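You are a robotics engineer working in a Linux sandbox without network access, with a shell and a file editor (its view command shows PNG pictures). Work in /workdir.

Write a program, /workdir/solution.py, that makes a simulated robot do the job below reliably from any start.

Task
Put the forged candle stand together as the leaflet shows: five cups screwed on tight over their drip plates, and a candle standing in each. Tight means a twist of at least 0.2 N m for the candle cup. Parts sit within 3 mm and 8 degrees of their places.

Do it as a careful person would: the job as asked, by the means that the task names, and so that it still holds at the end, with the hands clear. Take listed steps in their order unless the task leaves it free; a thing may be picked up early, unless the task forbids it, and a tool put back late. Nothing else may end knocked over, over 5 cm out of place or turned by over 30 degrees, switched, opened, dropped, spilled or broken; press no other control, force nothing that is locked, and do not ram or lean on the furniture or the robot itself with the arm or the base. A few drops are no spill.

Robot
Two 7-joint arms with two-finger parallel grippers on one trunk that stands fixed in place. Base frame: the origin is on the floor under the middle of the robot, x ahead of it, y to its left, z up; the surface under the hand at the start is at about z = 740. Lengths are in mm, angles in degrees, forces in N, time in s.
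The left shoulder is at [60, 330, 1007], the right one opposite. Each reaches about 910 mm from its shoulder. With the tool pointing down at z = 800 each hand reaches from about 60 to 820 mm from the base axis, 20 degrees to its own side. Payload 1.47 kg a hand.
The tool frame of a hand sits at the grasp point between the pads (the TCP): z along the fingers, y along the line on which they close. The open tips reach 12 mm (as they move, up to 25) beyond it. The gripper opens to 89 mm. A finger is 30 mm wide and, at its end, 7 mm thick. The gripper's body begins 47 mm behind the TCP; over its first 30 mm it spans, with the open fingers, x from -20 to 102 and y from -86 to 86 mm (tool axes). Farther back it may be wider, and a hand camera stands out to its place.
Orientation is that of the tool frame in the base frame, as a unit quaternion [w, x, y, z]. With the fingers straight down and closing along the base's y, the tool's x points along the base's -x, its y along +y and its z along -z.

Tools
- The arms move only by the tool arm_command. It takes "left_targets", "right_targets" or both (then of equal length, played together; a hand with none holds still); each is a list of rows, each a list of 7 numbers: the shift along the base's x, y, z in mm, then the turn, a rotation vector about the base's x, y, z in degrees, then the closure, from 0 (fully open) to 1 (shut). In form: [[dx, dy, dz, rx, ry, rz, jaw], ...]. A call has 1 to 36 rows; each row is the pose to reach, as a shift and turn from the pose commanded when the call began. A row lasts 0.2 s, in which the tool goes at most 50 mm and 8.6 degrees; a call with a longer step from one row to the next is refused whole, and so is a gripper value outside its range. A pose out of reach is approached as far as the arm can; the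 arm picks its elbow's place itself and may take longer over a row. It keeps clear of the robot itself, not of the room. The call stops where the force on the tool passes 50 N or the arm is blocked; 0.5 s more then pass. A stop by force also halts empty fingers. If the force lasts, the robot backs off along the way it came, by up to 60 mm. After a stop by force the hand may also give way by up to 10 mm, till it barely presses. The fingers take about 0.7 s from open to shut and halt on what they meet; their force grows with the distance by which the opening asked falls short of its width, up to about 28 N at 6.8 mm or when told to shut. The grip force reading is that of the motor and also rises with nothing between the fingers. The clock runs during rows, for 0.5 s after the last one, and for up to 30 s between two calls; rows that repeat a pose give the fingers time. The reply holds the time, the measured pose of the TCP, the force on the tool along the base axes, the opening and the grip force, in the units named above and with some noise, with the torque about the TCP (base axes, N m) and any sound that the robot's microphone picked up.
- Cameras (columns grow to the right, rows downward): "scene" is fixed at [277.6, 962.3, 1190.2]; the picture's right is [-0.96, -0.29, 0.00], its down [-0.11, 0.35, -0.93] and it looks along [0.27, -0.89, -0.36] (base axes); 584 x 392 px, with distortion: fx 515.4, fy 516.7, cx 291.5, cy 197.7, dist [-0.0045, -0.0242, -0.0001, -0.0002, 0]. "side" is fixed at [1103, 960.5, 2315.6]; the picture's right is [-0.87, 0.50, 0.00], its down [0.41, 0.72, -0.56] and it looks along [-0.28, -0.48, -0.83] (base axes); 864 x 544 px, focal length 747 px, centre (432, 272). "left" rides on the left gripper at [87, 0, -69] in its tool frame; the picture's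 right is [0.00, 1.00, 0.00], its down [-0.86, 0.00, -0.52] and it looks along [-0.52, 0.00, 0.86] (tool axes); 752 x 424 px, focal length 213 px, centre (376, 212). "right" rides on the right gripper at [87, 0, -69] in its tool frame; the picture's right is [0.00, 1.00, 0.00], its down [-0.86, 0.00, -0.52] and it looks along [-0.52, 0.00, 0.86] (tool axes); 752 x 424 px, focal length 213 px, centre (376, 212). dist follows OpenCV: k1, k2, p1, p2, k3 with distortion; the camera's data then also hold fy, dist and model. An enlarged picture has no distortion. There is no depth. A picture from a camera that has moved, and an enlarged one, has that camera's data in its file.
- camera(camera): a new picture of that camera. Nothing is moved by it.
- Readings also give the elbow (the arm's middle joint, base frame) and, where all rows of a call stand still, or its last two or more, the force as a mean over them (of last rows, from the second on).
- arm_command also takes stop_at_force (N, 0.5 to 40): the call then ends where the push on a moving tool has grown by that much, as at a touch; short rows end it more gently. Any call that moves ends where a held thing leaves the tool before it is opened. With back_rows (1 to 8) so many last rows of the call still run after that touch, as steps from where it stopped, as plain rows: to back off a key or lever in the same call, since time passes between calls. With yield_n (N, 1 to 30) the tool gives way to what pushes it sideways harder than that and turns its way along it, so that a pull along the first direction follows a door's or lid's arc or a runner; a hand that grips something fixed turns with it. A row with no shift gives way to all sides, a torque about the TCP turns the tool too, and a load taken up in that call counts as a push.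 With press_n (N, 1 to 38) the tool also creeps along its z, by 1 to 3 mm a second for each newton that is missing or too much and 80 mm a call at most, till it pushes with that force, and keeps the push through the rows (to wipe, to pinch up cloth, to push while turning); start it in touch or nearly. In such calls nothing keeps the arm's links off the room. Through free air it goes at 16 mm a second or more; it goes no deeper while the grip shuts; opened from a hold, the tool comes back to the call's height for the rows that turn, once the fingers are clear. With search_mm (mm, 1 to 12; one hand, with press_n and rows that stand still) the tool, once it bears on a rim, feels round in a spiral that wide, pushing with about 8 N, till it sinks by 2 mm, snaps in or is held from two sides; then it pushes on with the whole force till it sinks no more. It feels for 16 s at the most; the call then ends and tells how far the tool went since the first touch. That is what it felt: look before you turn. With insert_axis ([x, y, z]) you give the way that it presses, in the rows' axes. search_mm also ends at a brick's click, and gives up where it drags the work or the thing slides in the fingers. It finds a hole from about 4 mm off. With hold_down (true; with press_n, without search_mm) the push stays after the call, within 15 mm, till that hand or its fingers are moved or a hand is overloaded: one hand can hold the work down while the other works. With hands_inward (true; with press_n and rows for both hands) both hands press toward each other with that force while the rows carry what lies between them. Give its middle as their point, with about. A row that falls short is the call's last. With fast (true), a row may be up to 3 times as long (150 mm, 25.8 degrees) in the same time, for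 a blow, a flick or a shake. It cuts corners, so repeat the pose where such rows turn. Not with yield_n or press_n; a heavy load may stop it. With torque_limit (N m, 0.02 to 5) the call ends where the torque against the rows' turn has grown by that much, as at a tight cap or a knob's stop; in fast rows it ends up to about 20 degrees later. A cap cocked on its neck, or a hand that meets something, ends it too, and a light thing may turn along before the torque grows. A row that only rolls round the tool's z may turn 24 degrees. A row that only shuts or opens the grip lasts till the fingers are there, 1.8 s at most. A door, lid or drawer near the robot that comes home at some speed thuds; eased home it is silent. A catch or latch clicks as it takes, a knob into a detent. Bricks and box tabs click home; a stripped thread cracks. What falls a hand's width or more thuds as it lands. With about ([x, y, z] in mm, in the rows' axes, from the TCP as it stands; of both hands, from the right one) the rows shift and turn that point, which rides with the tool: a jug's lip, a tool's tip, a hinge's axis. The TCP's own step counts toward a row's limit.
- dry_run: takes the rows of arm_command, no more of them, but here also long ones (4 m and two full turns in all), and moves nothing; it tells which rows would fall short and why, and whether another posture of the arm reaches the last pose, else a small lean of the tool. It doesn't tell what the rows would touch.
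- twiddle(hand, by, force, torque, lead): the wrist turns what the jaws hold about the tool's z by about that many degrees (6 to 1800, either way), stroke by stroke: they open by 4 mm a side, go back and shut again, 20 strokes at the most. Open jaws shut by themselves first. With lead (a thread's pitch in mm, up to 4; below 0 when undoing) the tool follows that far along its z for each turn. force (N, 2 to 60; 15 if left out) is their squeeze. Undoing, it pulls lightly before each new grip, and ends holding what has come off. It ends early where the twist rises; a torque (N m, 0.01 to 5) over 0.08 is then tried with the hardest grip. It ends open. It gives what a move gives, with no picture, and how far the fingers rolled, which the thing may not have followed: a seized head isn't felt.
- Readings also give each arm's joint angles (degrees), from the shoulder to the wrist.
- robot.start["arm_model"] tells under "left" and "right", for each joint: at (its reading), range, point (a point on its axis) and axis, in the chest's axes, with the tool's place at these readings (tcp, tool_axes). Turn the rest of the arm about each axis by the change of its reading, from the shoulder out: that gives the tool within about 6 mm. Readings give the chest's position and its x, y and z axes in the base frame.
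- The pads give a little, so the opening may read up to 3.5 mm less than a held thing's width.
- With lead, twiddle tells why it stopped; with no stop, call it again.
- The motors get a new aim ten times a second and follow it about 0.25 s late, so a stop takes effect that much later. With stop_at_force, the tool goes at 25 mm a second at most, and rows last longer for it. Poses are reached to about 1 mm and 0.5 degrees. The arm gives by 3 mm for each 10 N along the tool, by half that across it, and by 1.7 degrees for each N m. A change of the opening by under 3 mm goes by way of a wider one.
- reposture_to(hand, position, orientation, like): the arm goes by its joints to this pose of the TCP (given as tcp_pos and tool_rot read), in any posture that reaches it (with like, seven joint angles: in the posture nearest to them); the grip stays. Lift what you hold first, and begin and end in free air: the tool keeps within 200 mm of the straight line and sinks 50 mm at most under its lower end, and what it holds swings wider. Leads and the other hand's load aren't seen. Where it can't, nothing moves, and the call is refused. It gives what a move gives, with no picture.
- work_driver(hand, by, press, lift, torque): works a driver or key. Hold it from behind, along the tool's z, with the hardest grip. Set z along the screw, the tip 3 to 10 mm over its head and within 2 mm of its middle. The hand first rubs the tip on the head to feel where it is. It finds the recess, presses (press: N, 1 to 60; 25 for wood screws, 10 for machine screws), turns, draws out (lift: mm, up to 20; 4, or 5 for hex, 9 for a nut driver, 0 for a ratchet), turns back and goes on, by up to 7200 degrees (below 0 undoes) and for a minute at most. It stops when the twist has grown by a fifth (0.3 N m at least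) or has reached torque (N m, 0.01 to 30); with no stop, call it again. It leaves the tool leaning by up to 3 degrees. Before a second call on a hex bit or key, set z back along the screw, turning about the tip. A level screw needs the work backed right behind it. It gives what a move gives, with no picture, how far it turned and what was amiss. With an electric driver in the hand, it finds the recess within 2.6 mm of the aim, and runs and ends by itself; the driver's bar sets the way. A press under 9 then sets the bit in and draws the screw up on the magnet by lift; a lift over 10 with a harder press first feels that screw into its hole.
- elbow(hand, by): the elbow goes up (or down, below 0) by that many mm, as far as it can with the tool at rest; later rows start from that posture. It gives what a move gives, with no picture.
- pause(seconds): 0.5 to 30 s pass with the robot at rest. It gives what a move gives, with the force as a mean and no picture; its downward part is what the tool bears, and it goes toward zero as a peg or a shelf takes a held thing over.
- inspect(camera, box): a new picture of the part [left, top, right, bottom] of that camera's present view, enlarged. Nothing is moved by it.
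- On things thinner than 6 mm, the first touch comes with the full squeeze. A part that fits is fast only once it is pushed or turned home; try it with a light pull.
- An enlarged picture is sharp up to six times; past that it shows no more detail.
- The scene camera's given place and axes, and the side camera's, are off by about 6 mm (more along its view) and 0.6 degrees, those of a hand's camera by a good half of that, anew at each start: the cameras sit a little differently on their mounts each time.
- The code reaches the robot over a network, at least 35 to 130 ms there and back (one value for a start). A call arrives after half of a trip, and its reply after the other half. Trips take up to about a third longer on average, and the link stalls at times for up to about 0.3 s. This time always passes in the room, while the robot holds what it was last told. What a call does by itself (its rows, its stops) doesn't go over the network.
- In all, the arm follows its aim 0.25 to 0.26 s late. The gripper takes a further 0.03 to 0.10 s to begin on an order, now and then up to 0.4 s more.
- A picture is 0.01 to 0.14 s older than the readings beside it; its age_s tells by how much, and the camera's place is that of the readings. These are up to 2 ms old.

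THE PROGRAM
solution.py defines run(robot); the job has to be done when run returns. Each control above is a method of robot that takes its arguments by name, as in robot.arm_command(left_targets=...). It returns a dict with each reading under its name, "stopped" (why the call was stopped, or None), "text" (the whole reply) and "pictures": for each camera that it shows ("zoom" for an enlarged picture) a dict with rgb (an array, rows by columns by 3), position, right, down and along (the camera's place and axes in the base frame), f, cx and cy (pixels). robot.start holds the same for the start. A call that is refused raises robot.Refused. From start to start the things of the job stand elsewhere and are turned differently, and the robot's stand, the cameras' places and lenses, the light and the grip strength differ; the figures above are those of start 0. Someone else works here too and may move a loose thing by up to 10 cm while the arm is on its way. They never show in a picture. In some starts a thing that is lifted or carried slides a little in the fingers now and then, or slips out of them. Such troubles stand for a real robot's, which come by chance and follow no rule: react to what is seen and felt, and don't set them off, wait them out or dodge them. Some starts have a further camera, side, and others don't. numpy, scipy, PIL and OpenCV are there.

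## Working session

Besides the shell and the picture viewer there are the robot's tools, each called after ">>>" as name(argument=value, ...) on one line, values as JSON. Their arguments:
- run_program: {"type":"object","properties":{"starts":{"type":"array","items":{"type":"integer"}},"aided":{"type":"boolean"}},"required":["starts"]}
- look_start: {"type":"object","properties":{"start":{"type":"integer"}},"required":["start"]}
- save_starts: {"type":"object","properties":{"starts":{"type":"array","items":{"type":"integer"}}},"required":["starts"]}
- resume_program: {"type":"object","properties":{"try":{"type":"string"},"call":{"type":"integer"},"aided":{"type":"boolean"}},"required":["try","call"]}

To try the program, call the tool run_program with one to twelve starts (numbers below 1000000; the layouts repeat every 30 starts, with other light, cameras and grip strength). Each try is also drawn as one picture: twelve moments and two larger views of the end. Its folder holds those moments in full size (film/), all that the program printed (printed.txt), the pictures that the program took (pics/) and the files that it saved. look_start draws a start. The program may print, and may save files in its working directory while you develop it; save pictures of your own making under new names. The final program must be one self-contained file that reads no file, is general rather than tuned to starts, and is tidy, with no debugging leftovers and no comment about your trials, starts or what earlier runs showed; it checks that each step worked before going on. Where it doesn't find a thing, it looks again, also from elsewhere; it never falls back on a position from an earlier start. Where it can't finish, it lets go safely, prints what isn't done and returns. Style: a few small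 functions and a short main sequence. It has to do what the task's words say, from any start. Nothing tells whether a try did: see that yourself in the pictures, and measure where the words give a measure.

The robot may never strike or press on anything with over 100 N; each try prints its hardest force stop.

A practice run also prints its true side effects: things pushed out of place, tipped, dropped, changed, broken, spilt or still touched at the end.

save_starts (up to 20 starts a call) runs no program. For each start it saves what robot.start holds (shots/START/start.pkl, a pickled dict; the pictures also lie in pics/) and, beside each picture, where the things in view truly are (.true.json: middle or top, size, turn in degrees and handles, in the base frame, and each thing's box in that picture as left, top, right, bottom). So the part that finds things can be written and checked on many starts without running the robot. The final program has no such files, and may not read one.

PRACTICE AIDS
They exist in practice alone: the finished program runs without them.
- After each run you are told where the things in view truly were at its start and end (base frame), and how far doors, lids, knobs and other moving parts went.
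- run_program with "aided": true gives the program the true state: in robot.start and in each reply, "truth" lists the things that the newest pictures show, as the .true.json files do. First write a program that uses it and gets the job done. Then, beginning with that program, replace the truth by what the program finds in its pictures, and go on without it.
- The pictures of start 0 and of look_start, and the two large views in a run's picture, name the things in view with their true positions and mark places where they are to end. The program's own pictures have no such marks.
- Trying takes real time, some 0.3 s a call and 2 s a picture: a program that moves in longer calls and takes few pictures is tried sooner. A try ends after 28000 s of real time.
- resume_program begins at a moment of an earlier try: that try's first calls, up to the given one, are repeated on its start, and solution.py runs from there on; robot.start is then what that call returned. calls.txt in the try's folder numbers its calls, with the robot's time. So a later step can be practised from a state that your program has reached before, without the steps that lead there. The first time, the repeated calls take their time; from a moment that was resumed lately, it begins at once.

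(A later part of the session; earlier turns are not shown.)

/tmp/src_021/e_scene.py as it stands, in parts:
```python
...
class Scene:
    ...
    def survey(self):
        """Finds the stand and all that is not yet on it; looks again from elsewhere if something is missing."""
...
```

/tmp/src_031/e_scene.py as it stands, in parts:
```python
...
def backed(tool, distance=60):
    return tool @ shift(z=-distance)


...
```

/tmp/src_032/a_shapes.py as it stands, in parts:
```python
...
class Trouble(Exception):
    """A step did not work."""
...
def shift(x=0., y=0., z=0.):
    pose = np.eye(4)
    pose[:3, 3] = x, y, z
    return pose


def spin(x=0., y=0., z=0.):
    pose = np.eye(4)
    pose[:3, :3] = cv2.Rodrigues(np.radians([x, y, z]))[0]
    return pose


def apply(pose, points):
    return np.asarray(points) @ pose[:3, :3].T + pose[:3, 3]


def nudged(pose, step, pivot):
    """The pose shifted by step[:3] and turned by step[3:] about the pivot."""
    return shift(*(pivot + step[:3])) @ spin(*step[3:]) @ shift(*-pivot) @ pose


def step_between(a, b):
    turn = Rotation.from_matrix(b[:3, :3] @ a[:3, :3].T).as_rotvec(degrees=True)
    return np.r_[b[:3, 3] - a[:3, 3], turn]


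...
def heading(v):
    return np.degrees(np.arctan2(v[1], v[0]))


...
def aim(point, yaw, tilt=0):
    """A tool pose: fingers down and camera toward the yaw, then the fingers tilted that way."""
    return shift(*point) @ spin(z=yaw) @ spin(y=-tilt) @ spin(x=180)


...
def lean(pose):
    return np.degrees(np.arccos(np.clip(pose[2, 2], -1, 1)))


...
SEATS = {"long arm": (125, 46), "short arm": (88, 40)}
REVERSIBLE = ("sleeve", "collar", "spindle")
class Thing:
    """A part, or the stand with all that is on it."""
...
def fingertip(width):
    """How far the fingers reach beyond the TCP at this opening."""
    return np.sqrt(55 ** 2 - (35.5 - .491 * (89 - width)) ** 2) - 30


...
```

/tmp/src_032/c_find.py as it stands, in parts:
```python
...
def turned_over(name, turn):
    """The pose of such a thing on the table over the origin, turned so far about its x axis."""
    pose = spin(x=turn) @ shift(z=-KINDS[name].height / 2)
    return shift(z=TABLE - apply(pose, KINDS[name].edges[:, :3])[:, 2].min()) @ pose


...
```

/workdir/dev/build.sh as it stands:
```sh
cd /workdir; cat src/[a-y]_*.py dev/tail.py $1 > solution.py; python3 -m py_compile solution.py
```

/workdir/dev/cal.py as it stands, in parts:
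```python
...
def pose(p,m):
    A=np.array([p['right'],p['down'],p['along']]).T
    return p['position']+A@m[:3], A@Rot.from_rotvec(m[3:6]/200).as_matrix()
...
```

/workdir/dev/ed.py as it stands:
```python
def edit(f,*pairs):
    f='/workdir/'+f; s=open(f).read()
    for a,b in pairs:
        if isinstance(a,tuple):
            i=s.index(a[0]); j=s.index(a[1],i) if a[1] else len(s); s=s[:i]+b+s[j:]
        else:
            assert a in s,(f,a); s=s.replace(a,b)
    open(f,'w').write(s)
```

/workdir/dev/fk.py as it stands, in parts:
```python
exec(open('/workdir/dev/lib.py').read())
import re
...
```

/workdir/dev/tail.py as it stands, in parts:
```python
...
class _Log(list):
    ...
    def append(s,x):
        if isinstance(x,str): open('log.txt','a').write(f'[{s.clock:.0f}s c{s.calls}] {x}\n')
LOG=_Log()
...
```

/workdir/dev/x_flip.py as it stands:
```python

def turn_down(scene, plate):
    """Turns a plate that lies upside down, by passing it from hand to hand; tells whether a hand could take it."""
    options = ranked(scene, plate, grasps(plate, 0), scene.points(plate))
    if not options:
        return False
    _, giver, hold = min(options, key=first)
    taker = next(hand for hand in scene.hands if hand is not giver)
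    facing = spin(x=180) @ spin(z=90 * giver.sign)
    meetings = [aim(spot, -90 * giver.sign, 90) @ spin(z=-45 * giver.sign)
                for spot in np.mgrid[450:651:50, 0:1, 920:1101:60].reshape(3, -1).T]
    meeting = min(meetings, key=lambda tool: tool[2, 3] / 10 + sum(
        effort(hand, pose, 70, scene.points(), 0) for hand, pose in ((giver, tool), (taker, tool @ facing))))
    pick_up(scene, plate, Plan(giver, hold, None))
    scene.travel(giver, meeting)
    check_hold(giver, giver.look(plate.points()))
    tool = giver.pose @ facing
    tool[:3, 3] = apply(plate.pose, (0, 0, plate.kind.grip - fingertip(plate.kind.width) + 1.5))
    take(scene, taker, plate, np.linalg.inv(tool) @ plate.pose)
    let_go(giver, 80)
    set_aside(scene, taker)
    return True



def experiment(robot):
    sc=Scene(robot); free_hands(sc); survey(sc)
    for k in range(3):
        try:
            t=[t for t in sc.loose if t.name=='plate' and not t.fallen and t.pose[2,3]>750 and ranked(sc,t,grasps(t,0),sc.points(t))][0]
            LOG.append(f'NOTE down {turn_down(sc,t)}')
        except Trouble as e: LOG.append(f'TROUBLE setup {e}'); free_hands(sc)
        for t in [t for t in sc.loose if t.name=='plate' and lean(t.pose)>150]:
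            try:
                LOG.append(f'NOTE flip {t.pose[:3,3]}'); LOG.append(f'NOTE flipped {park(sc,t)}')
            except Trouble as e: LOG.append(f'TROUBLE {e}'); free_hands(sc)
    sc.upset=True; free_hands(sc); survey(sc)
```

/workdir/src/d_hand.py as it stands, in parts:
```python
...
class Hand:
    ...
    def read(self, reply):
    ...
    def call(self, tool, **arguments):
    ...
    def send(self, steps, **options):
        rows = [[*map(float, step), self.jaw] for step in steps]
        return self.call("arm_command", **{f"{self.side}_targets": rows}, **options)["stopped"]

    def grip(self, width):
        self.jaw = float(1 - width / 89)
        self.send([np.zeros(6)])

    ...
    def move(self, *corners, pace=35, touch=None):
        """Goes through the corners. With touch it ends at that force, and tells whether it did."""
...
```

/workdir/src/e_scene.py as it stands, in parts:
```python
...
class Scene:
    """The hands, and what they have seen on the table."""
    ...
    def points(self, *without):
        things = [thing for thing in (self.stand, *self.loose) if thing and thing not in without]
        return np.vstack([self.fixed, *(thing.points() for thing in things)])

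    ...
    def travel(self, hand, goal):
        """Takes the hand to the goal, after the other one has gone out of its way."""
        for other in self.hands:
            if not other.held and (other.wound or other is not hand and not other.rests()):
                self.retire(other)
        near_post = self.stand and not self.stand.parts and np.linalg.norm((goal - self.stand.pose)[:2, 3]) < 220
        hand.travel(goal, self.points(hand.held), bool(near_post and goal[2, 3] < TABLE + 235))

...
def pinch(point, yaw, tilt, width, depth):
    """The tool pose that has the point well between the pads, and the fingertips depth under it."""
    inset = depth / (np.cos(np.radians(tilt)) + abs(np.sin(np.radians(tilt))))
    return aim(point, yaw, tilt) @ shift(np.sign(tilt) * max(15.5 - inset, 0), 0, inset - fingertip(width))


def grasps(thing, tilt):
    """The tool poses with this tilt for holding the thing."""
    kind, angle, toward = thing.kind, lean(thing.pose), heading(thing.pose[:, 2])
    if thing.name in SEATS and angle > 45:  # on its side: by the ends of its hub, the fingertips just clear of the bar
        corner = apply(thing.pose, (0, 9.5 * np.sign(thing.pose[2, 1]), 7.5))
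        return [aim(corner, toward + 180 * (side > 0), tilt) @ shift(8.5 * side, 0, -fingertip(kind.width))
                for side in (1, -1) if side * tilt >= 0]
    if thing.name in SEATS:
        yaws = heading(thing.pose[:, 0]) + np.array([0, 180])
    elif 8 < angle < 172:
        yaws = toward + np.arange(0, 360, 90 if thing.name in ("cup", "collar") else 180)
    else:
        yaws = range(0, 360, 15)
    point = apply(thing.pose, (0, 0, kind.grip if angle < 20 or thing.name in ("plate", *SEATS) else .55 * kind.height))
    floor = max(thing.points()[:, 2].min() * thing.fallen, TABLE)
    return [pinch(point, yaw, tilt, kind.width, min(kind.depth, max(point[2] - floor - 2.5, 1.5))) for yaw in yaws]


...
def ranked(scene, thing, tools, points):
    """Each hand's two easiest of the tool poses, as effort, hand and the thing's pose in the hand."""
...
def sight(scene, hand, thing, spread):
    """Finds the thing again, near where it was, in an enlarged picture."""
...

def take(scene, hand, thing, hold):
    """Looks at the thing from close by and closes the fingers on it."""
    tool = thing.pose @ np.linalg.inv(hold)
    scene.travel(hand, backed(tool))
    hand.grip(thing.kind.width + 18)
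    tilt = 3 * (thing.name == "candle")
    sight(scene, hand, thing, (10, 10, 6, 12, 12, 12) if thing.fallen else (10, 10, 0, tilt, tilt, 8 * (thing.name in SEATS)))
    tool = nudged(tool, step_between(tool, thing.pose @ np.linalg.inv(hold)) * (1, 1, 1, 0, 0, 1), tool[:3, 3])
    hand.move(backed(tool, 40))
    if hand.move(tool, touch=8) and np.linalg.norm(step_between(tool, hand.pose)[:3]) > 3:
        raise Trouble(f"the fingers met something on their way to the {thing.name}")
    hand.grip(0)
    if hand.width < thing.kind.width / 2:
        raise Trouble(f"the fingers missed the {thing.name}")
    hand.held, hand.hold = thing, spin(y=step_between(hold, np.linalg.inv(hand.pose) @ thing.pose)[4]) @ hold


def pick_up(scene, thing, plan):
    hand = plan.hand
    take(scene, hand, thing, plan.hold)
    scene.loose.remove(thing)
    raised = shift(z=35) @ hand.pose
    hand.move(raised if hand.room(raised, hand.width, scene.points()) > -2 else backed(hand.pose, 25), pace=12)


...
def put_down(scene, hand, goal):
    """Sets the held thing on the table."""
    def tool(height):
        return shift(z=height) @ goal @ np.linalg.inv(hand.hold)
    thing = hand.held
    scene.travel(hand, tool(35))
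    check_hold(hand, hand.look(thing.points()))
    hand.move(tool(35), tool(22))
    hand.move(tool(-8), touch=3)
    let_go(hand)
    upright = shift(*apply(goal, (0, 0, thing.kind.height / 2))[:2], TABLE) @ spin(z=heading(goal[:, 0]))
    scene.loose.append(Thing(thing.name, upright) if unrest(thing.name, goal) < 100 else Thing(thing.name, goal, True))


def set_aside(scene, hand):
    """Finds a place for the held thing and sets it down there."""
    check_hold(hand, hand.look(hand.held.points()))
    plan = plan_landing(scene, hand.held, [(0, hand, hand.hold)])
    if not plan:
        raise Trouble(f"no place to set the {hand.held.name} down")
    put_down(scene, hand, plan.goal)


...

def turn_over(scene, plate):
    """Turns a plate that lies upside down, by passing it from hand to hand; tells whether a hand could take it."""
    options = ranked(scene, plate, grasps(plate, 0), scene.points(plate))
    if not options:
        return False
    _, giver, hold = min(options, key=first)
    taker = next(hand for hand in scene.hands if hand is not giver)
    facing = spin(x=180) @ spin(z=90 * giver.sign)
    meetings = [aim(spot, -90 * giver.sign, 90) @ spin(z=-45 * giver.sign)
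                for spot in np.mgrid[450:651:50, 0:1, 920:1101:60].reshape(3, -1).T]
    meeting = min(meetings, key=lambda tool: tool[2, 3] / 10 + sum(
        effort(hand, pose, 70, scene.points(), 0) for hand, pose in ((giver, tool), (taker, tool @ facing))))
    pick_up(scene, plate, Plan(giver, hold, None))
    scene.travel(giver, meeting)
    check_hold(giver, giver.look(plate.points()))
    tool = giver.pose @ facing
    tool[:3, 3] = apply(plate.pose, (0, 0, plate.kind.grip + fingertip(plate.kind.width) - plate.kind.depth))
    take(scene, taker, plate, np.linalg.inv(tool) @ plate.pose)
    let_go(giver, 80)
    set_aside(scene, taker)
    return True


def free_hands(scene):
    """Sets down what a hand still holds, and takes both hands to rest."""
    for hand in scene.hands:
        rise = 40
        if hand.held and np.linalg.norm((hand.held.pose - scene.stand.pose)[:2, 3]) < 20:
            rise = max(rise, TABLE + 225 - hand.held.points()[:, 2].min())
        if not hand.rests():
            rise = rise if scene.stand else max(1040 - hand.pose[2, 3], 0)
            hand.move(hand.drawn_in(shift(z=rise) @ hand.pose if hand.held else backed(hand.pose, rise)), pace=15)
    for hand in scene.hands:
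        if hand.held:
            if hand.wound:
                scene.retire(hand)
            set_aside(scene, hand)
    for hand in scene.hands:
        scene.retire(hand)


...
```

View /tmp/m.png

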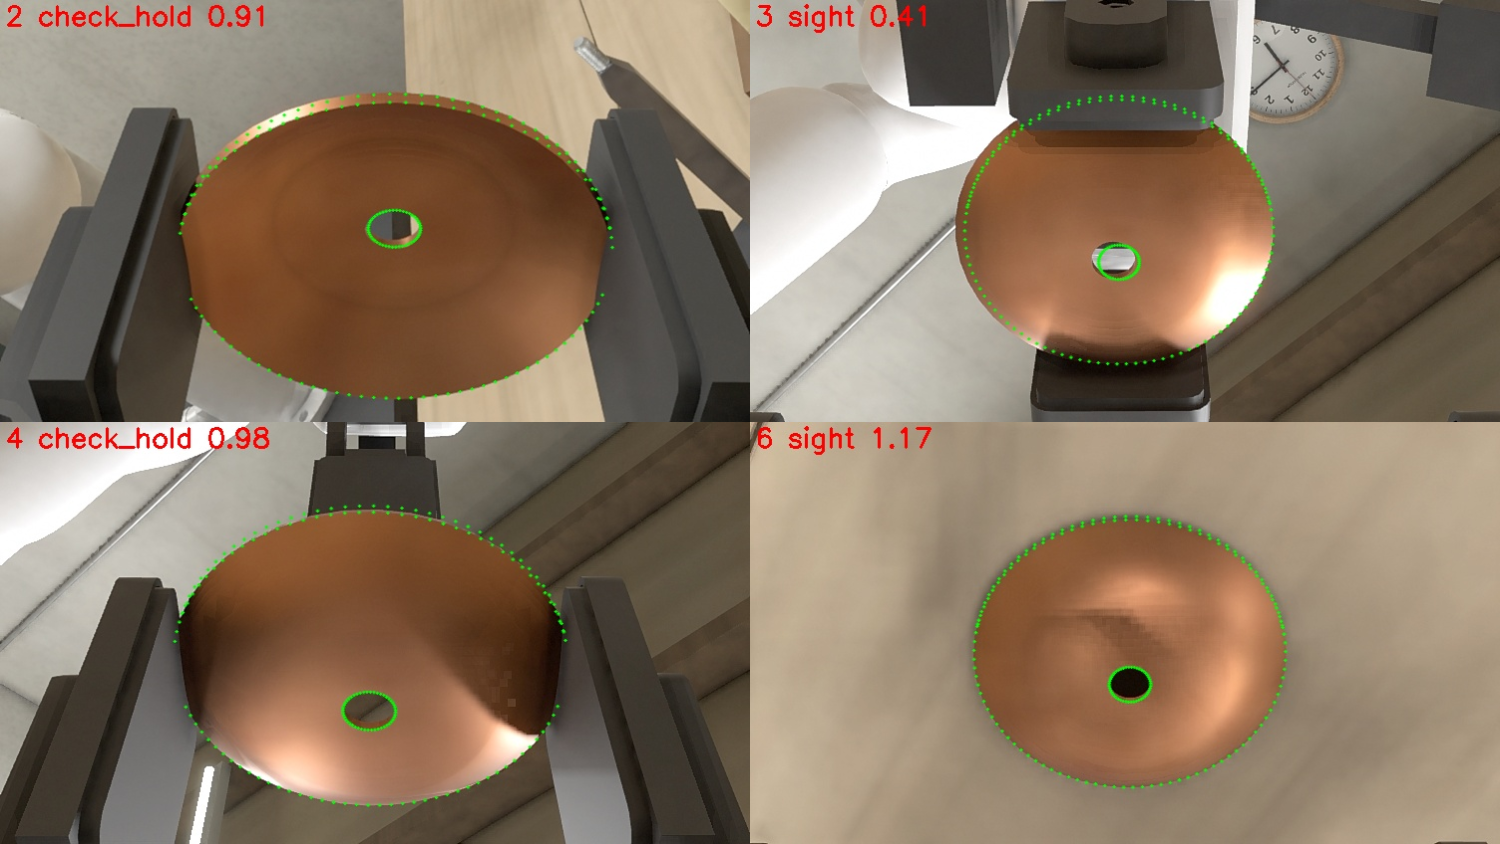

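```bash
cd /workdir && cat > /tmp/e.py <<'E'
import sys; sys.path.insert(0,'/workdir/dev')
from ed import edit
edit('src/e_scene.py',
("max(point[2] - floor - 2.5, 1.5)","max(point[2] - floor - 2.5, 3.5)"),
(("def take(scene, hand, thing, hold):","def pick_up("),'''def close_on(hand, thing, hold, tool):
    """Goes in to the tool pose and closes the fingers on the thing."""
    hand.move(backed(tool, 40))
    if hand.move(tool, touch=8) and np.linalg.norm(step_between(tool, hand.pose)[:3]) > 3:
        raise Trouble(f"the fingers met something on their way to the {thing.name}")
    hand.grip(0)
    if hand.width < thing.kind.width / 2:
        raise Trouble(f"the fingers missed the {thing.name}")
    hand.held, hand.hold = thing, spin(y=step_between(hold, np.linalg.inv(hand.pose) @ thing.pose)[4]) @ hold


def take(scene, hand, thing, hold):
    """Looks at the thing from close by and grips it."""
    tool = thing.pose @ np.linalg.inv(hold)
    scene.travel(hand, backed(tool))
    hand.grip(thing.kind.width + 18)
    sink, tilt, turn = (3, 12, 12) if thing.fallen else (0, 3 * (thing.name == "candle"), 8 * (thing.name in SEATS))
    sight(scene, hand, thing, (10, 10, sink * (thing.name != "plate"), tilt, tilt, turn))
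    close_on(hand, thing, hold, nudged(tool, step_between(tool, thing.pose @ np.linalg.inv(hold)) * (1, 1, 1, 0, 0, 1), tool[:3, 3]))


'''),
(("    upright = shift(*apply(goal","def set_aside"),'''    turn = 90 * round(lean(goal) / 90) % (180 if thing.name in REVERSIBLE else 360)
    yaw = heading(goal[:, 2]) + 90 if turn == 90 else heading(goal[:, 0])
    middle = apply(goal, (0, 0, thing.kind.height / 2))
    scene.loose.append(Thing(thing.name, shift(*middle[:2]) @ spin(z=yaw) @ turned_over(thing.name, turn), turn > 0))


'''),
("    take(scene, taker, plate, np.linalg.inv(tool) @ plate.pose)\n","""    scene.travel(taker, backed(tool))
    taker.grip(plate.kind.width + 18)
    close_on(taker, plate, np.linalg.inv(tool) @ plate.pose, tool)
"""),
)
s=open('/workdir/src/e_scene.py').read(); f=s[s.index('def turn_over'):s.index('def free_hands')]
f=f.replace('def turn_over','def turn_down').replace('plate.kind.grip + fingertip(plate.kind.width) - plate.kind.depth','plate.kind.grip - fingertip(plate.kind.width) + 1.5')
x=open('/workdir/dev/x_flip.py').read()
open('/workdir/dev/x_flip.py','w').write('\n'+f+x[x.index('def experiment'):].replace('free_hands(sc); survey(sc)\n    for','free_hands(sc)\n    try: survey(sc)\n    except Trouble: survey(sc)\n    for'))
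E
python3 /tmp/e.py; sh dev/build.sh dev/x_flip.py
```

```text
(no output)
```

>>> run_program(starts=[5,10], aided=true)

```text
start 5: the program ran to its end; ended at 437 s after 167 calls; force stops 0; side effects: none; picture: runs/035_start5/film.png
truly, at the start (base frame, mm): candle stand foot middle [676.0, 1.0, 840.0], turned 144.0 degrees; twisted sleeve middle [503.0, -44.0, 771.0], turned -177.0 degrees; long scrolled arm middle [866.0, 119.0, 768.0], turned 97.0 degrees; brass collar middle [459.0, 340.0, 753.0], turned -77.0 degrees; short scrolled arm middle [676.0, 259.0, 765.0], turned 58.0 degrees; bright spindle middle [687.0, 403.0, 763.0], turned -71.0 degrees; drip plate middle [690.0, -188.0, 760.0], turned -82.0 degrees; candle middle [525.0, 432.0, 791.0], turned -90.0 degrees; drip plate middle [703.0, -277.0, 760.0], turned -82.0 degrees; candle middle [525.0, 376.0, 791.0], turned -90.0 degrees; drip plate middle [715.0, -366.0, 760.0], turned -82.0 degrees; candle middle [525.0, 320.0, 791.0], turned -90.0 degrees; drip plate middle [775.0, -221.0, 760.0], turned -82.0 degrees; candle middle [525.0, 264.0, 791.0], turned -90.0 degrees; drip plate middle [788.0, -310.0, 760.0], turned -82.0 degrees; candle middle [525.0, 208.0, 791.0], turned -90.0 degrees
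truly, at the end (base frame, mm): 
crash

start 10: the program ran to its end; ended at 305 s after 122 calls; force stops 1, the hardest at 50 N; side effects: none; picture: runs/035_start10/film.png
truly, at the start (base frame, mm): candle stand foot middle [440.0, 169.0, 840.0], turned 9.0 degrees; twisted sleeve middle [840.0, 432.0, 771.0], turned 34.0 degrees; long scrolled arm middle [773.0, 442.0, 768.0], turned -94.0 degrees; brass collar middle [670.0, 36.0, 753.0], turned 147.0 degrees; short scrolled arm middle [686.0, 407.0, 765.0], turned 77.0 degrees; bright spindle middle [587.0, 465.0, 763.0], turned -96.0 degrees; drip plate middle [661.0, -67.0, 760.0], turned -70.0 degrees; candle middle [526.0, 536.0, 791.0], turned -104.0 degrees; drip plate middle [692.0, -152.0, 760.0], turned -70.0 degrees; candle middle [513.0, 482.0, 791.0], turned -104.0 degrees; drip plate middle [723.0, -236.0, 760.0], turned -70.0 degrees; candle middle [500.0, 428.0, 791.0], turned -104.0 degrees; drip plate middle [751.0, -81.0, 760.0], turned -70.0 degrees; candle middle [486.0, 373.0, 791.0], turned -104.0 degrees; drip plate middle [783.0, -166.0, 760.0], turned -70.0 degrees; candle middle [473.0, 319.0, 791.0], turned -104.0 degrees
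truly, at the end (base frame, mm): 
crash
```

```bash
cd /workdir; grep -h 'NOTE\|TROUBLE\|found\|CRASH' runs/035_start*/log.txt | cut -c1-190 | head -70
```

```text
[83s c41] found 20 of 20 lacking {} lowest candle [513 482 745] 0 0.98; candle [526 536 745] 0 1.01
[152s c68] NOTE down True
[152s c68] NOTE flip [296.5  17.4 748. ]
[160s c74] NOTE stopped in row 1 (left hand): the force on the tool passed its limit at 50 N (the readings are from after the stop); the commanded pose is now the measured one
[160s c74] TROUBLE the fingers missed the plate
[229s c104] NOTE down True
[229s c104] NOTE flip [295.1  16.5 748. ]
[264s c111] NOTE stopped in row 3 (left hand): the held thing left the tool; the commanded pose is now the measured one
[264s c111] TROUBLE the plate left the fingers
[272s c115] NOTE flip [657.4 184.5 748. ]
[304s c121] TROUBLE the fingers missed the plate
[305s c122] NOTE stopped in row 3 (left hand): the held thing left the tool; the commanded pose is now the measured one
[305s c122] CRASH nother exception occurred: | Traceback (most recent call last): | line 1560, in run | line 1601, in experiment | line 1532, in g | line 1089, in free_hands | line 686, in m
[84s c41] found 20 of 20 lacking {} lowest candle [525 376 745] 0 1.04; candle [525 432 745] 0 1.05
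[180s c68] NOTE down True
[180s c68] NOTE flip [368.4 -77.8 748. ]
[189s c75] NOTE stopped in row 3 (left hand): the held thing left the tool; the commanded pose is now the measured one
[189s c75] TROUBLE the plate left the fingers
[300s c106] NOTE down True
[300s c106] NOTE flip [368.4 -78.2 748. ]
[346s c133] NOTE flipped True
[427s c160] NOTE down True
[427s c160] NOTE flip [ 416.4 -221.8  748. ]
[435s c166] TROUBLE the fingers missed the plate
[437s c167] NOTE stopped in row 3 (left hand): the held thing left the tool; the commanded pose is now the measured one
[437s c167] CRASH nother exception occurred: | Traceback (most recent call last): | line 1560, in run | line 1601, in experiment | line 1532, in g | line 1089, in free_hands | line 686, in m
```

```bash
cd /workdir && grep -E 'c(73|74|75|109|110|111|120|121)\]' runs/035_start10/moves.txt | cut -c1-150; echo;  grep -E 'c(66|67|73|74|75|111|112|113|114|165|166)\]' runs/035_start5/moves.txt | cut -c1-150; grep sight runs/035_start*/log.txt | cut -c1-140
```

```text
[159s c73] left n=2 [  0.1  -0.4 -40.1   0.1   0.1   0.1   0.2] -> [295.0, 16.2, 761.8] w=71.1 F=[0.4, 0.2, -0.7] T=[-0.01, -0.02, 0.0] q=[ 19  12  32
[160s c74] left n=1 [0. 0. 0. 0. 0. 0. 1.] -> [298.5, 11.2, 774.9] w=0.0 F=[0.5, -0.4, 1.0] T=[0.1, 0.05, -0.04] q=[ 18  10  33 144 -12  27  10] stopp
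[161s c75] left n=3 [-0.5  0.7 41.9 -0.3 -0.2 -0.2  1. ] -> [297.7, 13.0, 813.7] w=0.0 F=[0.1, -0.7, -1.1] T=[0.01, 0.03, 0.02] q=[ 17   2  36 144  -2
[261s c109] left n=2 [  0.4   0.  -39.7  -0.1   0.   -0.    0.2] -> [297.7, 11.6, 759.6] w=71.4 F=[0.5, 0.1, -0.3] T=[0.02, -0.02, -0.01] q=[ 28  12  
[263s c110] left n=1 [0. 0. 0. 0. 0. 0. 1.] -> [298.4, 10.7, 762.9] w=53.0 F=[-1.4, 0.9, 6.6] T=[0.05, -0.09, 0.05] q=[ 28  12  24 144 -11  25  -7] 
[264s c111] left n=3 [ 0.3  0.2 35.2  0.1 -0.1  0.1  1. ] -> [296.1, 12.7, 774.1] w=0.3 F=[-1.0, 0.1, -1.2] T=[0.01, -0.06, 0.01] q=[ 27   9  26 144  
[302s c120] left n=2 [ -0.    0.2 -40.3  -0.1   0.   -0.    0.2] -> [655.4, 185.8, 759.8] w=71.3 F=[0.2, 0.5, -1.1] T=[-0.03, 0.01, 0.0] q=[ -6  45  2
[304s c121] left n=1 [0. 0. 0. 0. 0. 0. 1.] -> [658.6, 179.4, 772.3] w=0.0 F=[-3.9, -1.3, 27.5] T=[0.05, 0.36, 0.01] q=[ -6  45  25  90 -23  50   5] 

[177s c66] left n=1 [ -0.1   0.1 -30.2  -0.   -0.    0.    1. ] -> [367.9, -76.2, 763.0] w=50.1 F=[-1.2, 0.0, 0.9] T=[-0.01, 0.0, 0.01] q=[ 34  28  19
[178s c67] left n=1 [0.  0.  0.  0.  0.  0.  0.3] -> [367.9, -76.3, 763.0] w=65.8 F=[0.2, 0.6, -0.2] T=[0.01, -0.01, 0.0] q=[ 34  28  19 119 -15  36  
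[186s c73] left n=2 [  0.1   0.  -40.    0.   -0.    0.    0.2] -> [367.8, -77.1, 759.3] w=70.8 F=[-0.8, -0.5, -0.3] T=[0.01, -0.04, 0.0] q=[ 35  28  
[188s c74] left n=1 [0. 0. 0. 0. 0. 0. 1.] -> [367.8, -81.0, 768.3] w=43.4 F=[-3.5, -0.4, 14.7] T=[0.19, -0.23, 0.03] q=[ 35  27  18 118 -15  36   6] 
[189s c75] left n=3 [-0.2  0.3 34.9 -0.1  0.1 -0.1  1. ] -> [368.4, -76.4, 792.3] w=0.0 F=[-0.2, 0.5, -0.1] T=[-0.01, -0.02, 0.01] q=[ 34  24  20 119 
[306s c111] left n=2 [ -0.2   0.1 -40.1  -0.    0.   -0.1   0.2] -> [366.8, -74.4, 760.0] w=70.7 F=[0.0, 0.3, 0.3] T=[0.02, 0.04, 0.02] q=[ 35  27  18
[308s c112] left n=1 [0. 0. 0. 0. 0. 0. 1.] -> [367.8, -75.6, 763.5] w=49.8 F=[-0.4, 0.0, 5.8] T=[0.13, -0.13, -0.03] q=[ 35  27  18 120 -14  35   8] 
[309s c113] left n=3 [-0.3  0.7 35.4  0.1  0.   0.1  1. ] -> [366.0, -73.9, 795.7] w=49.8 F=[-0.7, 0.3, -0.5] T=[0.0, -0.05, 0.02] q=[ 34  23  20 119 
[313s c114] left n=16 [ 82.7  75.  122.6 -89.7   7.7   7.4   1. ] -> [449.2, 2.0, 917.1] w=49.8 F=[0.0, -0.6, -0.3] T=[0.02, -0.02, 0.0] q=[-60  78  8
[434s c165] left n=2 [  0.    0.  -40.   -0.    0.    0.1   0.2] -> [415.3, -219.8, 760.1] w=71.5 F=[-0.1, -0.1, -0.4] T=[-0.01, 0.0, -0.01] q=[ 46  5
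[435s c166] left n=1 [0. 0. 0. 0. 0. 0. 1.] -> [415.2, -225.7, 772.2] w=0.2 F=[-1.0, -2.3, 14.4] T=[0.06, 0.07, 0.01] q=[ 46  51  16  76 -15  55  -7] 
runs/035_start10/log.txt:[99s c44]   fit#1 sight 1.01 at [660.3 -67.8 756. ] moved [-0.1  0.   0.   0.   0.   0. ]
runs/035_start10/log.txt:[155s c71]   fit#5 sight 0.92 at [295.1  16.5 748. ] moved [-1.4 -0.9 -0.   2.6  0.2  7.5]
runs/035_start10/log.txt:[175s c81]   fit#6 sight 0.99 at [ 691.9 -151.8  756. ] moved [0.2 0.1 0.  0.  0.  0. ]
runs/035_start10/log.txt:[257s c107]   fit#10 sight 1.02 at [297.4  10.6 748. ] moved [ 2.3 -5.9  0.  -2.5  0.2 -8.6]
runs/035_start10/log.txt:[298s c118]   fit#11 sight 1.16 at [656.1 184.5 748. ] moved [-1.3  0.  -0.   0.2 -0.1 -7.4]
runs/035_start5/log.txt:[100s c44]   fit#1 sight 1.02 at [ 714.7 -366.5  756. ] moved [ 0.2 -0.1  0.   0.   0.   0. ]
runs/035_start5/log.txt:[183s c71]   fit#5 sight 0.88 at [368.4 -77.1 748. ] moved [ 0.   0.7 -0.   2.2 -0.9  1.7]
runs/035_start5/log.txt:[225s c82]   fit#6 sight 0.98 at [ 688.6 -188.2  756. ] moved [0.3 0.  0.  0.  0.  0. ]
runs/035_start5/log.txt:[303s c109]   fit#10 sight 0.55 at [368.4 -74.2 748. ] moved [ 0.   4.  -0.   5.4 -6.1  5.1]
runs/035_start5/log.txt:[351s c136]   fit#14 sight 1.09 at [ 701.5 -277.4  756. ] moved [-0.  -0.3  0.   0.   0.   0. ]
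runs/035_start5/log.txt:[430s c163]   fit#18 sight 1.00 at [ 415.2 -220.5  748. ] moved [ -1.2   1.3  -0.   -0.2   0.5 -12. ]
```

```bash
cd /workdir && python3 - <<'E'
x=open('/workdir/dev/x_flip.py').read()
open('/workdir/dev/x_rim.py','w').write(x[:x.index('def experiment')]+'''
def experiment(robot):
    sc=Scene(robot); free_hands(sc)
    try: survey(sc)
    except Trouble: survey(sc)
    t=[t for t in sc.loose if t.name=='plate' and ranked(sc,t,grasps(t,0),sc.points(t))][0]
    turn_down(sc,t); t=sc.loose[-1]; t.fallen=False
    _,h,hold=min(ranked(sc,t,grasps(t,0),sc.points(t)),key=first); yaw=heading((t.pose@np.linalg.inv(hold))[:,1])+90
    sc.travel(h,backed(t.pose@np.linalg.inv(hold)))
    rng=np.random.default_rng(_os.getpid())
    for rep in range(4):
      for name,deep,w1,rows,tilt in (('slow48 d1',1,48,10,0),('slow48 d5',5,48,10,0),('slow0 d5',5,40,14,0),('fast d5',5,0,1,0),('slow50 d3',3,50,10,0),('slow48 d8',8,48,10,0),('tilt15',3,48,10,15)):
        try:
            h.grip(71); h.move(backed(aim((*t.pose[:2,3],763),yaw))); sight(sc,h,t,(25,25,0,0,0,0)); off=rng.uniform(-1.5,1.5)
            tool=pinch((*t.pose[:2,3],741),yaw,tilt,53,1)@shift(y=off)
            h.grip(60); h.move(backed(tool,10)); h.move(shift(z=-8)@tool,touch=3); z=h.pose[2,3]
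            h.send([(0,0,-deep,0,0,0)]); f0=h.force[2]
            h.call('arm_command',**{h.side+'_targets':[[0,0,0,0,0,0,float(1-w/89)] for w in np.linspace(60,w1,rows+1)[1:]]}); h.jaw=1-w1/89
            a=(h.width,h.force.copy(),h.pose[2,3]); tool=h.pose.copy()
            h.send([(0,0,deep+5,0,0,0),(0,0,25,0,0,0),(0,0,45,0,0,0)]); h.send([(30,0,0,0,0,0),(0,0,0,0,0,0),(-30,0,0,0,0,0),(0,0,0,0,0,0)]); w=h.width; g=robot.pause(seconds=.5)[h.side+'_finger_force']
            LOG.append(f'TRY {name} off {off:.1f} z {z:.1f} f0 {f0} closed {a[0]} {a[1]} z {a[2]:.1f} lifted {w} force {g}')
            h.move(shift(z=1)@tool,touch=3)
        except Trouble as e: LOG.append(f'TRY {name} trouble {e}')
        h.grip(71); h.move(backed(h.pose,40))
''')
E
sh dev/build.sh dev/x_rim.py
```

```text
(no output)
```

>>> run_program(starts=[5,10], aided=true)

```text
start 5: the program ran to its end; ended at 646 s after 461 calls; force stops 0; side effects: none; picture: runs/036_start5/film.png
truly, at the start (base frame, mm): candle stand foot middle [676.0, 1.0, 840.0], turned 144.0 degrees; twisted sleeve middle [503.0, -44.0, 771.0], turned -177.0 degrees; long scrolled arm middle [866.0, 119.0, 768.0], turned 97.0 degrees; brass collar middle [459.0, 340.0, 753.0], turned -77.0 degrees; short scrolled arm middle [676.0, 259.0, 765.0], turned 58.0 degrees; bright spindle middle [687.0, 403.0, 763.0], turned -71.0 degrees; drip plate middle [690.0, -188.0, 760.0], turned -82.0 degrees; candle middle [525.0, 432.0, 791.0], turned -90.0 degrees; drip plate middle [703.0, -277.0, 760.0], turned -82.0 degrees; candle middle [525.0, 376.0, 791.0], turned -90.0 degrees; drip plate middle [715.0, -366.0, 760.0], turned -82.0 degrees; candle middle [525.0, 320.0, 791.0], turned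 -90.0 degrees; drip plate middle [775.0, -221.0, 760.0], turned -82.0 degrees; candle middle [525.0, 264.0, 791.0], turned -90.0 degrees; drip plate middle [788.0, -310.0, 760.0], turned -82.0 degrees; candle middle [525.0, 208.0, 791.0], turned -90.0 degrees
truly, at the end (base frame, mm): candle stand foot middle [676.0, 1.0, 840.0], turned 144.0 degrees; twisted sleeve middle [503.0, -44.0, 771.0], turned -177.0 degrees; long scrolled arm middle [866.0, 119.0, 768.0], turned 97.0 degrees; brass collar middle [459.0, 340.0, 753.0], turned -77.0 degrees; short scrolled arm middle [676.0, 259.0, 765.0], turned 58.0 degrees; bright spindle middle [687.0, 403.0, 763.0], turned -71.0 degrees; drip plate middle [690.0, -188.0, 760.0], turned -82.0 degrees; candle middle [525.0, 432.0, 791.0], turned -90.0 degrees; drip plate middle [348.0, -61.0, 744.0], turned -60.0 degrees; candle middle [525.0, 376.0, 791.0], turned -90.0 degrees; drip plate middle [715.0, -366.0, 760.0], turned -82.0 degrees; candle middle [525.0, 320.0, 791.0], turned -90.0 degrees; drip plate middle [775.0, -221.0, 760.0], turned -82.0 degrees; candle middle [525.0, 264.0, 791.0], turned -90.0 degrees; drip plate middle [788.0, -310.0, 760.0], turned -82.0 degrees; candle middle [525.0, 208.0, 791.0], turned -90.0 degrees

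start 10: the program ran to its end; ended at 626 s after 461 calls; force stops 3, the hardest at 56 N; side effects: none; picture: runs/036_start10/film.png
truly, at the start (base frame, mm): candle stand foot middle [440.0, 169.0, 840.0], turned 9.0 degrees; twisted sleeve middle [840.0, 432.0, 771.0], turned 34.0 degrees; long scrolled arm middle [773.0, 442.0, 768.0], turned -94.0 degrees; brass collar middle [670.0, 36.0, 753.0], turned 147.0 degrees; short scrolled arm middle [686.0, 407.0, 765.0], turned 77.0 degrees; bright spindle middle [587.0, 465.0, 763.0], turned -96.0 degrees; drip plate middle [661.0, -67.0, 760.0], turned -70.0 degrees; candle middle [526.0, 536.0, 791.0], turned -104.0 degrees; drip plate middle [692.0, -152.0, 760.0], turned -70.0 degrees; candle middle [513.0, 482.0, 791.0], turned -104.0 degrees; drip plate middle [723.0, -236.0, 760.0], turned -70.0 degrees; candle middle [500.0, 428.0, 791.0], turned -104.0 degrees; drip plate middle [751.0, -81.0, 760.0], turned -70.0 degrees; candle middle [486.0, 373.0, 791.0], turned -104.0 degrees; drip plate middle [783.0, -166.0, 760.0], turned -70.0 degrees; candle middle [473.0, 319.0, 791.0], turned -104.0 degrees
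truly, at the end (base frame, mm): candle stand foot middle [440.0, 169.0, 840.0], turned 9.0 degrees; twisted sleeve middle [840.0, 432.0, 771.0], turned 34.0 degrees; long scrolled arm middle [773.0, 442.0, 768.0], turned -94.0 degrees; brass collar middle [670.0, 36.0, 753.0], turned 147.0 degrees; short scrolled arm middle [686.0, 407.0, 765.0], turned 77.0 degrees; bright spindle middle [587.0, 465.0, 763.0], turned -96.0 degrees; drip plate middle [661.0, -67.0, 760.0], turned -70.0 degrees; candle middle [526.0, 536.0, 791.0], turned -104.0 degrees; drip plate middle [692.0, -152.0, 760.0], turned -70.0 degrees; candle middle [513.0, 482.0, 791.0], turned -104.0 degrees; drip plate middle [242.0, 7.0, 744.0], turned -61.0 degrees; candle middle [500.0, 428.0, 791.0], turned -104.0 degrees; drip plate middle [751.0, -81.0, 760.0], turned -70.0 degrees; candle middle [486.0, 373.0, 791.0], turned -104.0 degrees; drip plate middle [783.0, -166.0, 760.0], turned -70.0 degrees; candle middle [473.0, 319.0, 791.0], turned -104.0 degrees
```

```bash
cd /workdir; grep -h 'TRY\|CRASH' runs/036_start*/log.txt | cut -d']' -f2- | sort | cut -c1-130 | head -70
```

```text
 TRY fast d5 off -0.6 z 761.4 f0 10.6 closed 49.5 [-3.3  2.1 13.1] z 763.2 lifted 0.0 force 22.9
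 TRY fast d5 off -1.0 z 760.8 f0 1.8 closed 49.4 [-2.3  1.1 14.6] z 763.0 lifted 0.0 force 22.2
 TRY fast d5 off 0.1 z 760.9 f0 12.1 closed 49.5 [-4.4  2.5 13.3] z 762.9 lifted 0.0 force 22.1
 TRY fast d5 off 0.1 z 761.2 f0 14.0 closed 50.0 [-6.1  4.1 25.6] z 763.1 lifted 0.1 force 22.7
 TRY fast d5 off 0.2 z 761.0 f0 15.8 closed 49.4 [-5.   3.4 25.6] z 763.1 lifted 0.1 force 21.9
 TRY fast d5 off 0.9 z 760.9 f0 9.6 closed 49.8 [-1.9  3.1 14.1] z 762.9 lifted 0.0 force 22.7
 TRY fast d5 off 1.0 z 761.0 f0 19.8 closed 49.6 [-4.5  3.9 24.1] z 762.7 lifted 0.0 force 23.0
 TRY fast d5 off 1.4 z 761.2 f0 18.4 closed 49.9 [-5.4  3.3 22.3] z 762.8 lifted 0.0 force 22.5
 TRY slow0 d5 off -0.6 z 761.1 f0 9.5 closed 49.7 [-2.2  1.1 12.1] z 763.1 lifted 39.8 force 0.0
 TRY slow0 d5 off -0.8 z 760.8 f0 22.2 closed 49.8 [-3.5  7.  27. ] z 762.6 lifted 39.1 force 0.0
 TRY slow0 d5 off -0.8 z 761.1 f0 10.4 closed 49.6 [-2.3  1.9 13.6] z 762.9 lifted 39.3 force 0.1
 TRY slow0 d5 off -1.0 z 761.7 f0 9.5 closed 49.8 [-2.9  1.8 13.2] z 763.6 lifted 39.3 force 0.1
 TRY slow0 d5 off -1.1 z 761.3 f0 17.5 closed 49.6 [-4.5  4.2 26.1] z 763.0 lifted 39.2 force 0.0
 TRY slow0 d5 off -1.4 z 761.0 f0 16.3 closed 51.6 [-2.8  4.6 22.5] z 762.7 lifted 40.9 force 0.0
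 TRY slow0 d5 off 0.1 z 761.5 f0 16.1 closed 50.2 [-4.4  4.  22.7] z 763.3 lifted 39.4 force 0.0
 TRY slow0 d5 off 1.3 z 761.3 f0 10.6 closed 49.6 [-2.5  2.4 13.3] z 763.0 lifted 39.2 force 0.0
 TRY slow48 d1 off -0.2 z 760.9 f0 2.9 closed 50.1 [-1.2 -0.4  7.5] z 763.1 lifted 47.3 force 0.0
 TRY slow48 d1 off -0.4 z 760.8 f0 1.5 closed 49.6 [-0.7  0.5  4.8] z 762.8 lifted 50.2 force 0.0
 TRY slow48 d1 off -1.2 z 760.9 f0 1.1 closed 50.3 [-0.2  1.3  6.5] z 763.0 lifted 47.8 force 0.1
 TRY slow48 d1 off 0.0 z 761.0 f0 2.6 closed 50.0 [-2.   2.8 10.8] z 762.6 lifted 47.5 force 0.0
 TRY slow48 d1 off 0.8 z 761.5 f0 3.4 closed 50.1 [-1.7  2.3 11.7] z 763.2 lifted 46.9 force 0.1
 TRY slow48 d1 off 0.9 z 761.2 f0 2.6 closed 49.5 [-0.6 -0.1  7.1] z 763.0 lifted 47.8 force 0.0
 TRY slow48 d1 off 0.9 z 762.5 f0 0.8 closed 50.1 [-1.5  2.7  8. ] z 762.9 lifted 48.0 force 0.1
 TRY slow48 d1 off 1.2 z 760.9 f0 2.0 closed 49.7 [-0.7  2.2  8. ] z 762.8 lifted 47.8 force 0.1
 TRY slow48 d5 off -0.2 z 761.0 f0 10.3 closed 49.8 [-3.1  3.3 15.5] z 762.7 lifted 47.5 force 0.2
 TRY slow48 d5 off -0.4 z 760.8 f0 16.8 closed 50.5 [-4.3  5.1 20.8] z 762.5 lifted 47.8 force 0.2
 TRY slow48 d5 off -1.1 z 760.4 f0 18.1 closed 49.9 [-3.7  4.5 24.1] z 762.5 lifted 47.3 force 0.1
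 TRY slow48 d5 off 0.1 z 761.5 f0 11.3 closed 50.0 [-3.8  1.3 13.4] z 762.7 lifted 48.1 force 0.1
 TRY slow48 d5 off 0.4 z 760.5 f0 16.6 closed 52.8 [-3.1  4.8 18.8] z 762.0 lifted 47.4 force 0.1
 TRY slow48 d5 off 0.7 z 761.6 f0 9.1 closed 50.3 [-1.5  1.9 13.3] z 762.9 lifted 48.3 force 0.0
 TRY slow48 d5 off 0.8 z 761.8 f0 15.8 closed 50.7 [-3.5  5.1 23.8] z 763.2 lifted 48.3 force 0.2
 TRY slow48 d5 off 1.4 z 761.1 f0 10.8 closed 50.0 [-1.   2.3 13.1] z 763.0 lifted 48.2 force 0.1
 TRY slow48 d8 off -0.1 z 761.0 f0 16.9 closed 49.7 [-3.2  4.2 20.3] z 762.7 lifted 47.3 force 0.0
 TRY slow48 d8 off -0.2 z 761.1 f0 27.1 closed 51.5 [-3.9 10.6 35.9] z 762.6 lifted 47.3 force 0.0
 TRY slow48 d8 off -0.2 z 761.4 f0 16.4 closed 50.0 [-5.3  4.3 20.4] z 763.0 lifted 48.1 force 0.0
 TRY slow48 d8 off -1.3 z 760.9 f0 20.0 closed 49.9 [-5.   6.1 19.3] z 762.5 lifted 47.2 force 0.1
 TRY slow48 d8 off 0.1 z 760.5 f0 19.3 closed 50.1 [-4.5  5.3 20.8] z 762.4 lifted 47.7 force 0.1
 TRY slow48 d8 off 0.4 z 760.8 f0 20.7 closed 52.0 [-5.5  5.4 27.2] z 762.3 lifted 48.1 force 0.0
 TRY slow48 d8 off 0.6 z 760.9 f0 20.6 closed 50.0 [-5.1  8.1 30.1] z 762.6 lifted 47.2 force 0.0
 TRY slow48 d8 off 1.0 z 760.9 f0 26.2 closed 52.5 [-2.   7.6 29.7] z 762.0 lifted 47.7 force 0.0
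 TRY slow50 d3 off -0.1 z 760.8 f0 12.6 closed 52.1 [-3.5  2.2 18.3] z 762.0 lifted 49.9 force 1.0
 TRY slow50 d3 off -0.2 z 760.8 f0 15.0 closed 52.1 [-2.   4.3 20.3] z 762.1 lifted 49.9 force 0.2
 TRY slow50 d3 off -0.2 z 761.0 f0 7.6 closed 52.5 [ 0.3 -1.   0.2] z 762.7 lifted 50.1 force 0.0
 TRY slow50 d3 off -0.6 z 760.9 f0 6.2 closed 51.6 [-1.5  1.3  9.3] z 762.4 lifted 50.1 force 0.0
 TRY slow50 d3 off -0.9 z 760.9 f0 12.7 closed 51.6 [-2.5  2.7 17.5] z 762.0 lifted 50.9 force 0.6
 TRY slow50 d3 off 0.7 z 761.1 f0 6.4 closed 50.3 [-0.9  1.2  9.5] z 762.8 lifted 52.4 force 0.0
 TRY slow50 d3 off 0.7 z 761.4 f0 7.0 closed 50.6 [-0.7 -0.3  8.4] z 762.9 lifted 49.4 force 0.0
 TRY slow50 d3 off 1.1 z 760.9 f0 10.0 closed 52.5 [-0.7  4.5 17.1] z 762.2 lifted 50.4 force 0.0
 TRY tilt15 off -0.0 z 764.2 f0 3.4 closed 50.1 [-0.3  1.8  9.2] z 766.1 lifted 50.1 force 6.1
 TRY tilt15 off -0.1 z 764.4 f0 5.6 closed 50.0 [-2.   1.1  9.1] z 766.2 lifted 50.0 force 4.1
 TRY tilt15 off -1.1 z 763.8 f0 24.5 closed 50.2 [-1.5  7.2 18.1] z 765.6 lifted 49.7 force 5.1
 TRY tilt15 off -1.1 z 764.5 f0 15.5 closed 52.3 [-6.1  6.9 31.9] z 765.3 lifted 49.3 force 4.2
 TRY tilt15 off 0.5 z 764.5 f0 17.4 closed 52.6 [-6.3  8.4 33.5] z 765.8 lifted 50.2 force 4.6
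 TRY tilt15 off 0.7 z 764.8 f0 5.7 closed 50.0 [-0.9  0.   9.7] z 766.3 lifted 49.7 force 7.1
 TRY tilt15 off 0.9 z 764.1 f0 6.5 closed 50.1 [-2.   0.5  9.2] z 766.1 lifted 50.1 force 6.8
 TRY tilt15 off 1.0 z 763.9 f0 15.4 closed 50.7 [-5.2  6.1 30. ] z 765.5 lifted 50.2 force 6.0
```

```bash
cd /workdir && python3 - <<'E'
x=open('/workdir/dev/x_rim.py').read()
a=x.index("      for name,deep"); b=x.index("        try:\n            h.grip(71)")
x=x[:a]+"      for name,deep,w1,rows,tilt in (('std15',3.5,0,1,15),('std25',3.5,0,1,25),('std-15',3.5,0,1,-15),('slow15',3.5,46,10,15),('slow25',3.5,46,10,25),('once15',3.5,46,1,15)):\n"+x[b:]
a=x.index("            tool=pinch("); b=x.index("            h.call('arm_command'")
x=x[:a]+"""            tool=pinch((*t.pose[:2,3],740.7),yaw,tilt,53,deep)@shift(y=off)
            h.move(backed(tool,40)); h.move(tool,touch=8); z=h.pose[2,3]; f0=h.force[2]
"""+x[b:].replace('linspace(60,','linspace(71,')
open('/workdir/dev/x_rim.py','w').write(x)
E
sh dev/build.sh dev/x_rim.py
```

```text
(no output)
```

>>> run_program(starts=[5,10], aided=true)

```text
start 5: the program ran to its end; ended at 596 s after 357 calls; force stops 0; side effects: none; picture: runs/037_start5/film.png
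truly, at the start (base frame, mm): candle stand foot middle [676.0, 1.0, 840.0], turned 144.0 degrees; twisted sleeve middle [503.0, -44.0, 771.0], turned -177.0 degrees; long scrolled arm middle [866.0, 119.0, 768.0], turned 97.0 degrees; brass collar middle [459.0, 340.0, 753.0], turned -77.0 degrees; short scrolled arm middle [676.0, 259.0, 765.0], turned 58.0 degrees; bright spindle middle [687.0, 403.0, 763.0], turned -71.0 degrees; drip plate middle [690.0, -188.0, 760.0], turned -82.0 degrees; candle middle [525.0, 432.0, 791.0], turned -90.0 degrees; drip plate middle [703.0, -277.0, 760.0], turned -82.0 degrees; candle middle [525.0, 376.0, 791.0], turned -90.0 degrees; drip plate middle [715.0, -366.0, 760.0], turned -82.0 degrees; candle middle [525.0, 320.0, 791.0], turned -90.0 degrees; drip plate middle [775.0, -221.0, 760.0], turned -82.0 degrees; candle middle [525.0, 264.0, 791.0], turned -90.0 degrees; drip plate middle [788.0, -310.0, 760.0], turned -82.0 degrees; candle middle [525.0, 208.0, 791.0], turned -90.0 degrees
truly, at the end (base frame, mm):

start 10: the program ran to its end; ended at 668 s after 395 calls; force stops 0; side effects: none; picture: runs/037_start10/film.png
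truly, at the start (base frame, mm): candle stand foot middle [440.0, 169.0, 840.0], turned 9.0 degrees; twisted sleeve middle [840.0, 432.0, 771.0], turned 34.0 degrees; long scrolled arm middle [773.0, 442.0, 768.0], turned -94.0 degrees; brass collar middle [670.0, 36.0, 753.0], turned 147.0 degrees; short scrolled arm middle [686.0, 407.0, 765.0], turned 77.0 degrees; bright spindle middle [587.0, 465.0, 763.0], turned -96.0 degrees; drip plate middle [661.0, -67.0, 760.0], turned -70.0 degrees; candle middle [526.0, 536.0, 791.0], turned -104.0 degrees; drip plate middle [692.0, -152.0, 760.0], turned -70.0 degrees; candle middle [513.0, 482.0, 791.0], turned -104.0 degrees; drip plate middle [723.0, -236.0, 760.0], turned -70.0 degrees; candle middle [500.0, 428.0, 791.0], turned -104.0 degrees; drip plate middle [751.0, -81.0, 760.0], turned -70.0 degrees; candle middle [486.0, 373.0, 791.0], turned -104.0 degrees; drip plate middle [783.0, -166.0, 760.0], turned -70.0 degrees; candle middle [473.0, 319.0, 791.0], turned -104.0 degrees
truly, at the end (base frame, mm): candle stand foot middle [354.0, 127.0, 840.0], turned 7.0 degrees; twisted sleeve middle [840.0, 432.0, 771.0], turned 34.0 degrees; long scrolled arm middle [773.0, 442.0, 768.0], turned -94.0 degrees; brass collar middle [670.0, 36.0, 753.0], turned 147.0 degrees; short scrolled arm middle [686.0, 407.0, 765.0], turned 77.0 degrees; bright spindle middle [587.0, 465.0, 763.0], turned -96.0 degrees; drip plate middle [567.0, 122.0, 744.0], turned -15.0 degrees; candle middle [526.0, 536.0, 791.0], turned -104.0 degrees; drip plate middle [692.0, -152.0, 760.0], turned -69.0 degrees; candle middle [513.0, 482.0, 791.0], turned -104.0 degrees; drip plate middle [724.0, -236.0, 760.0], turned -69.0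 degrees; candle middle [500.0, 428.0, 791.0], turned -104.0 degrees; drip plate middle [751.0, -82.0, 760.0], turned -69.0 degrees; candle middle [486.0, 373.0, 791.0], turned -104.0 degrees; drip plate middle [783.0, -166.0, 760.0], turned -69.0 degrees; candle middle [473.0, 319.0, 791.0], turned -104.0 degrees
```

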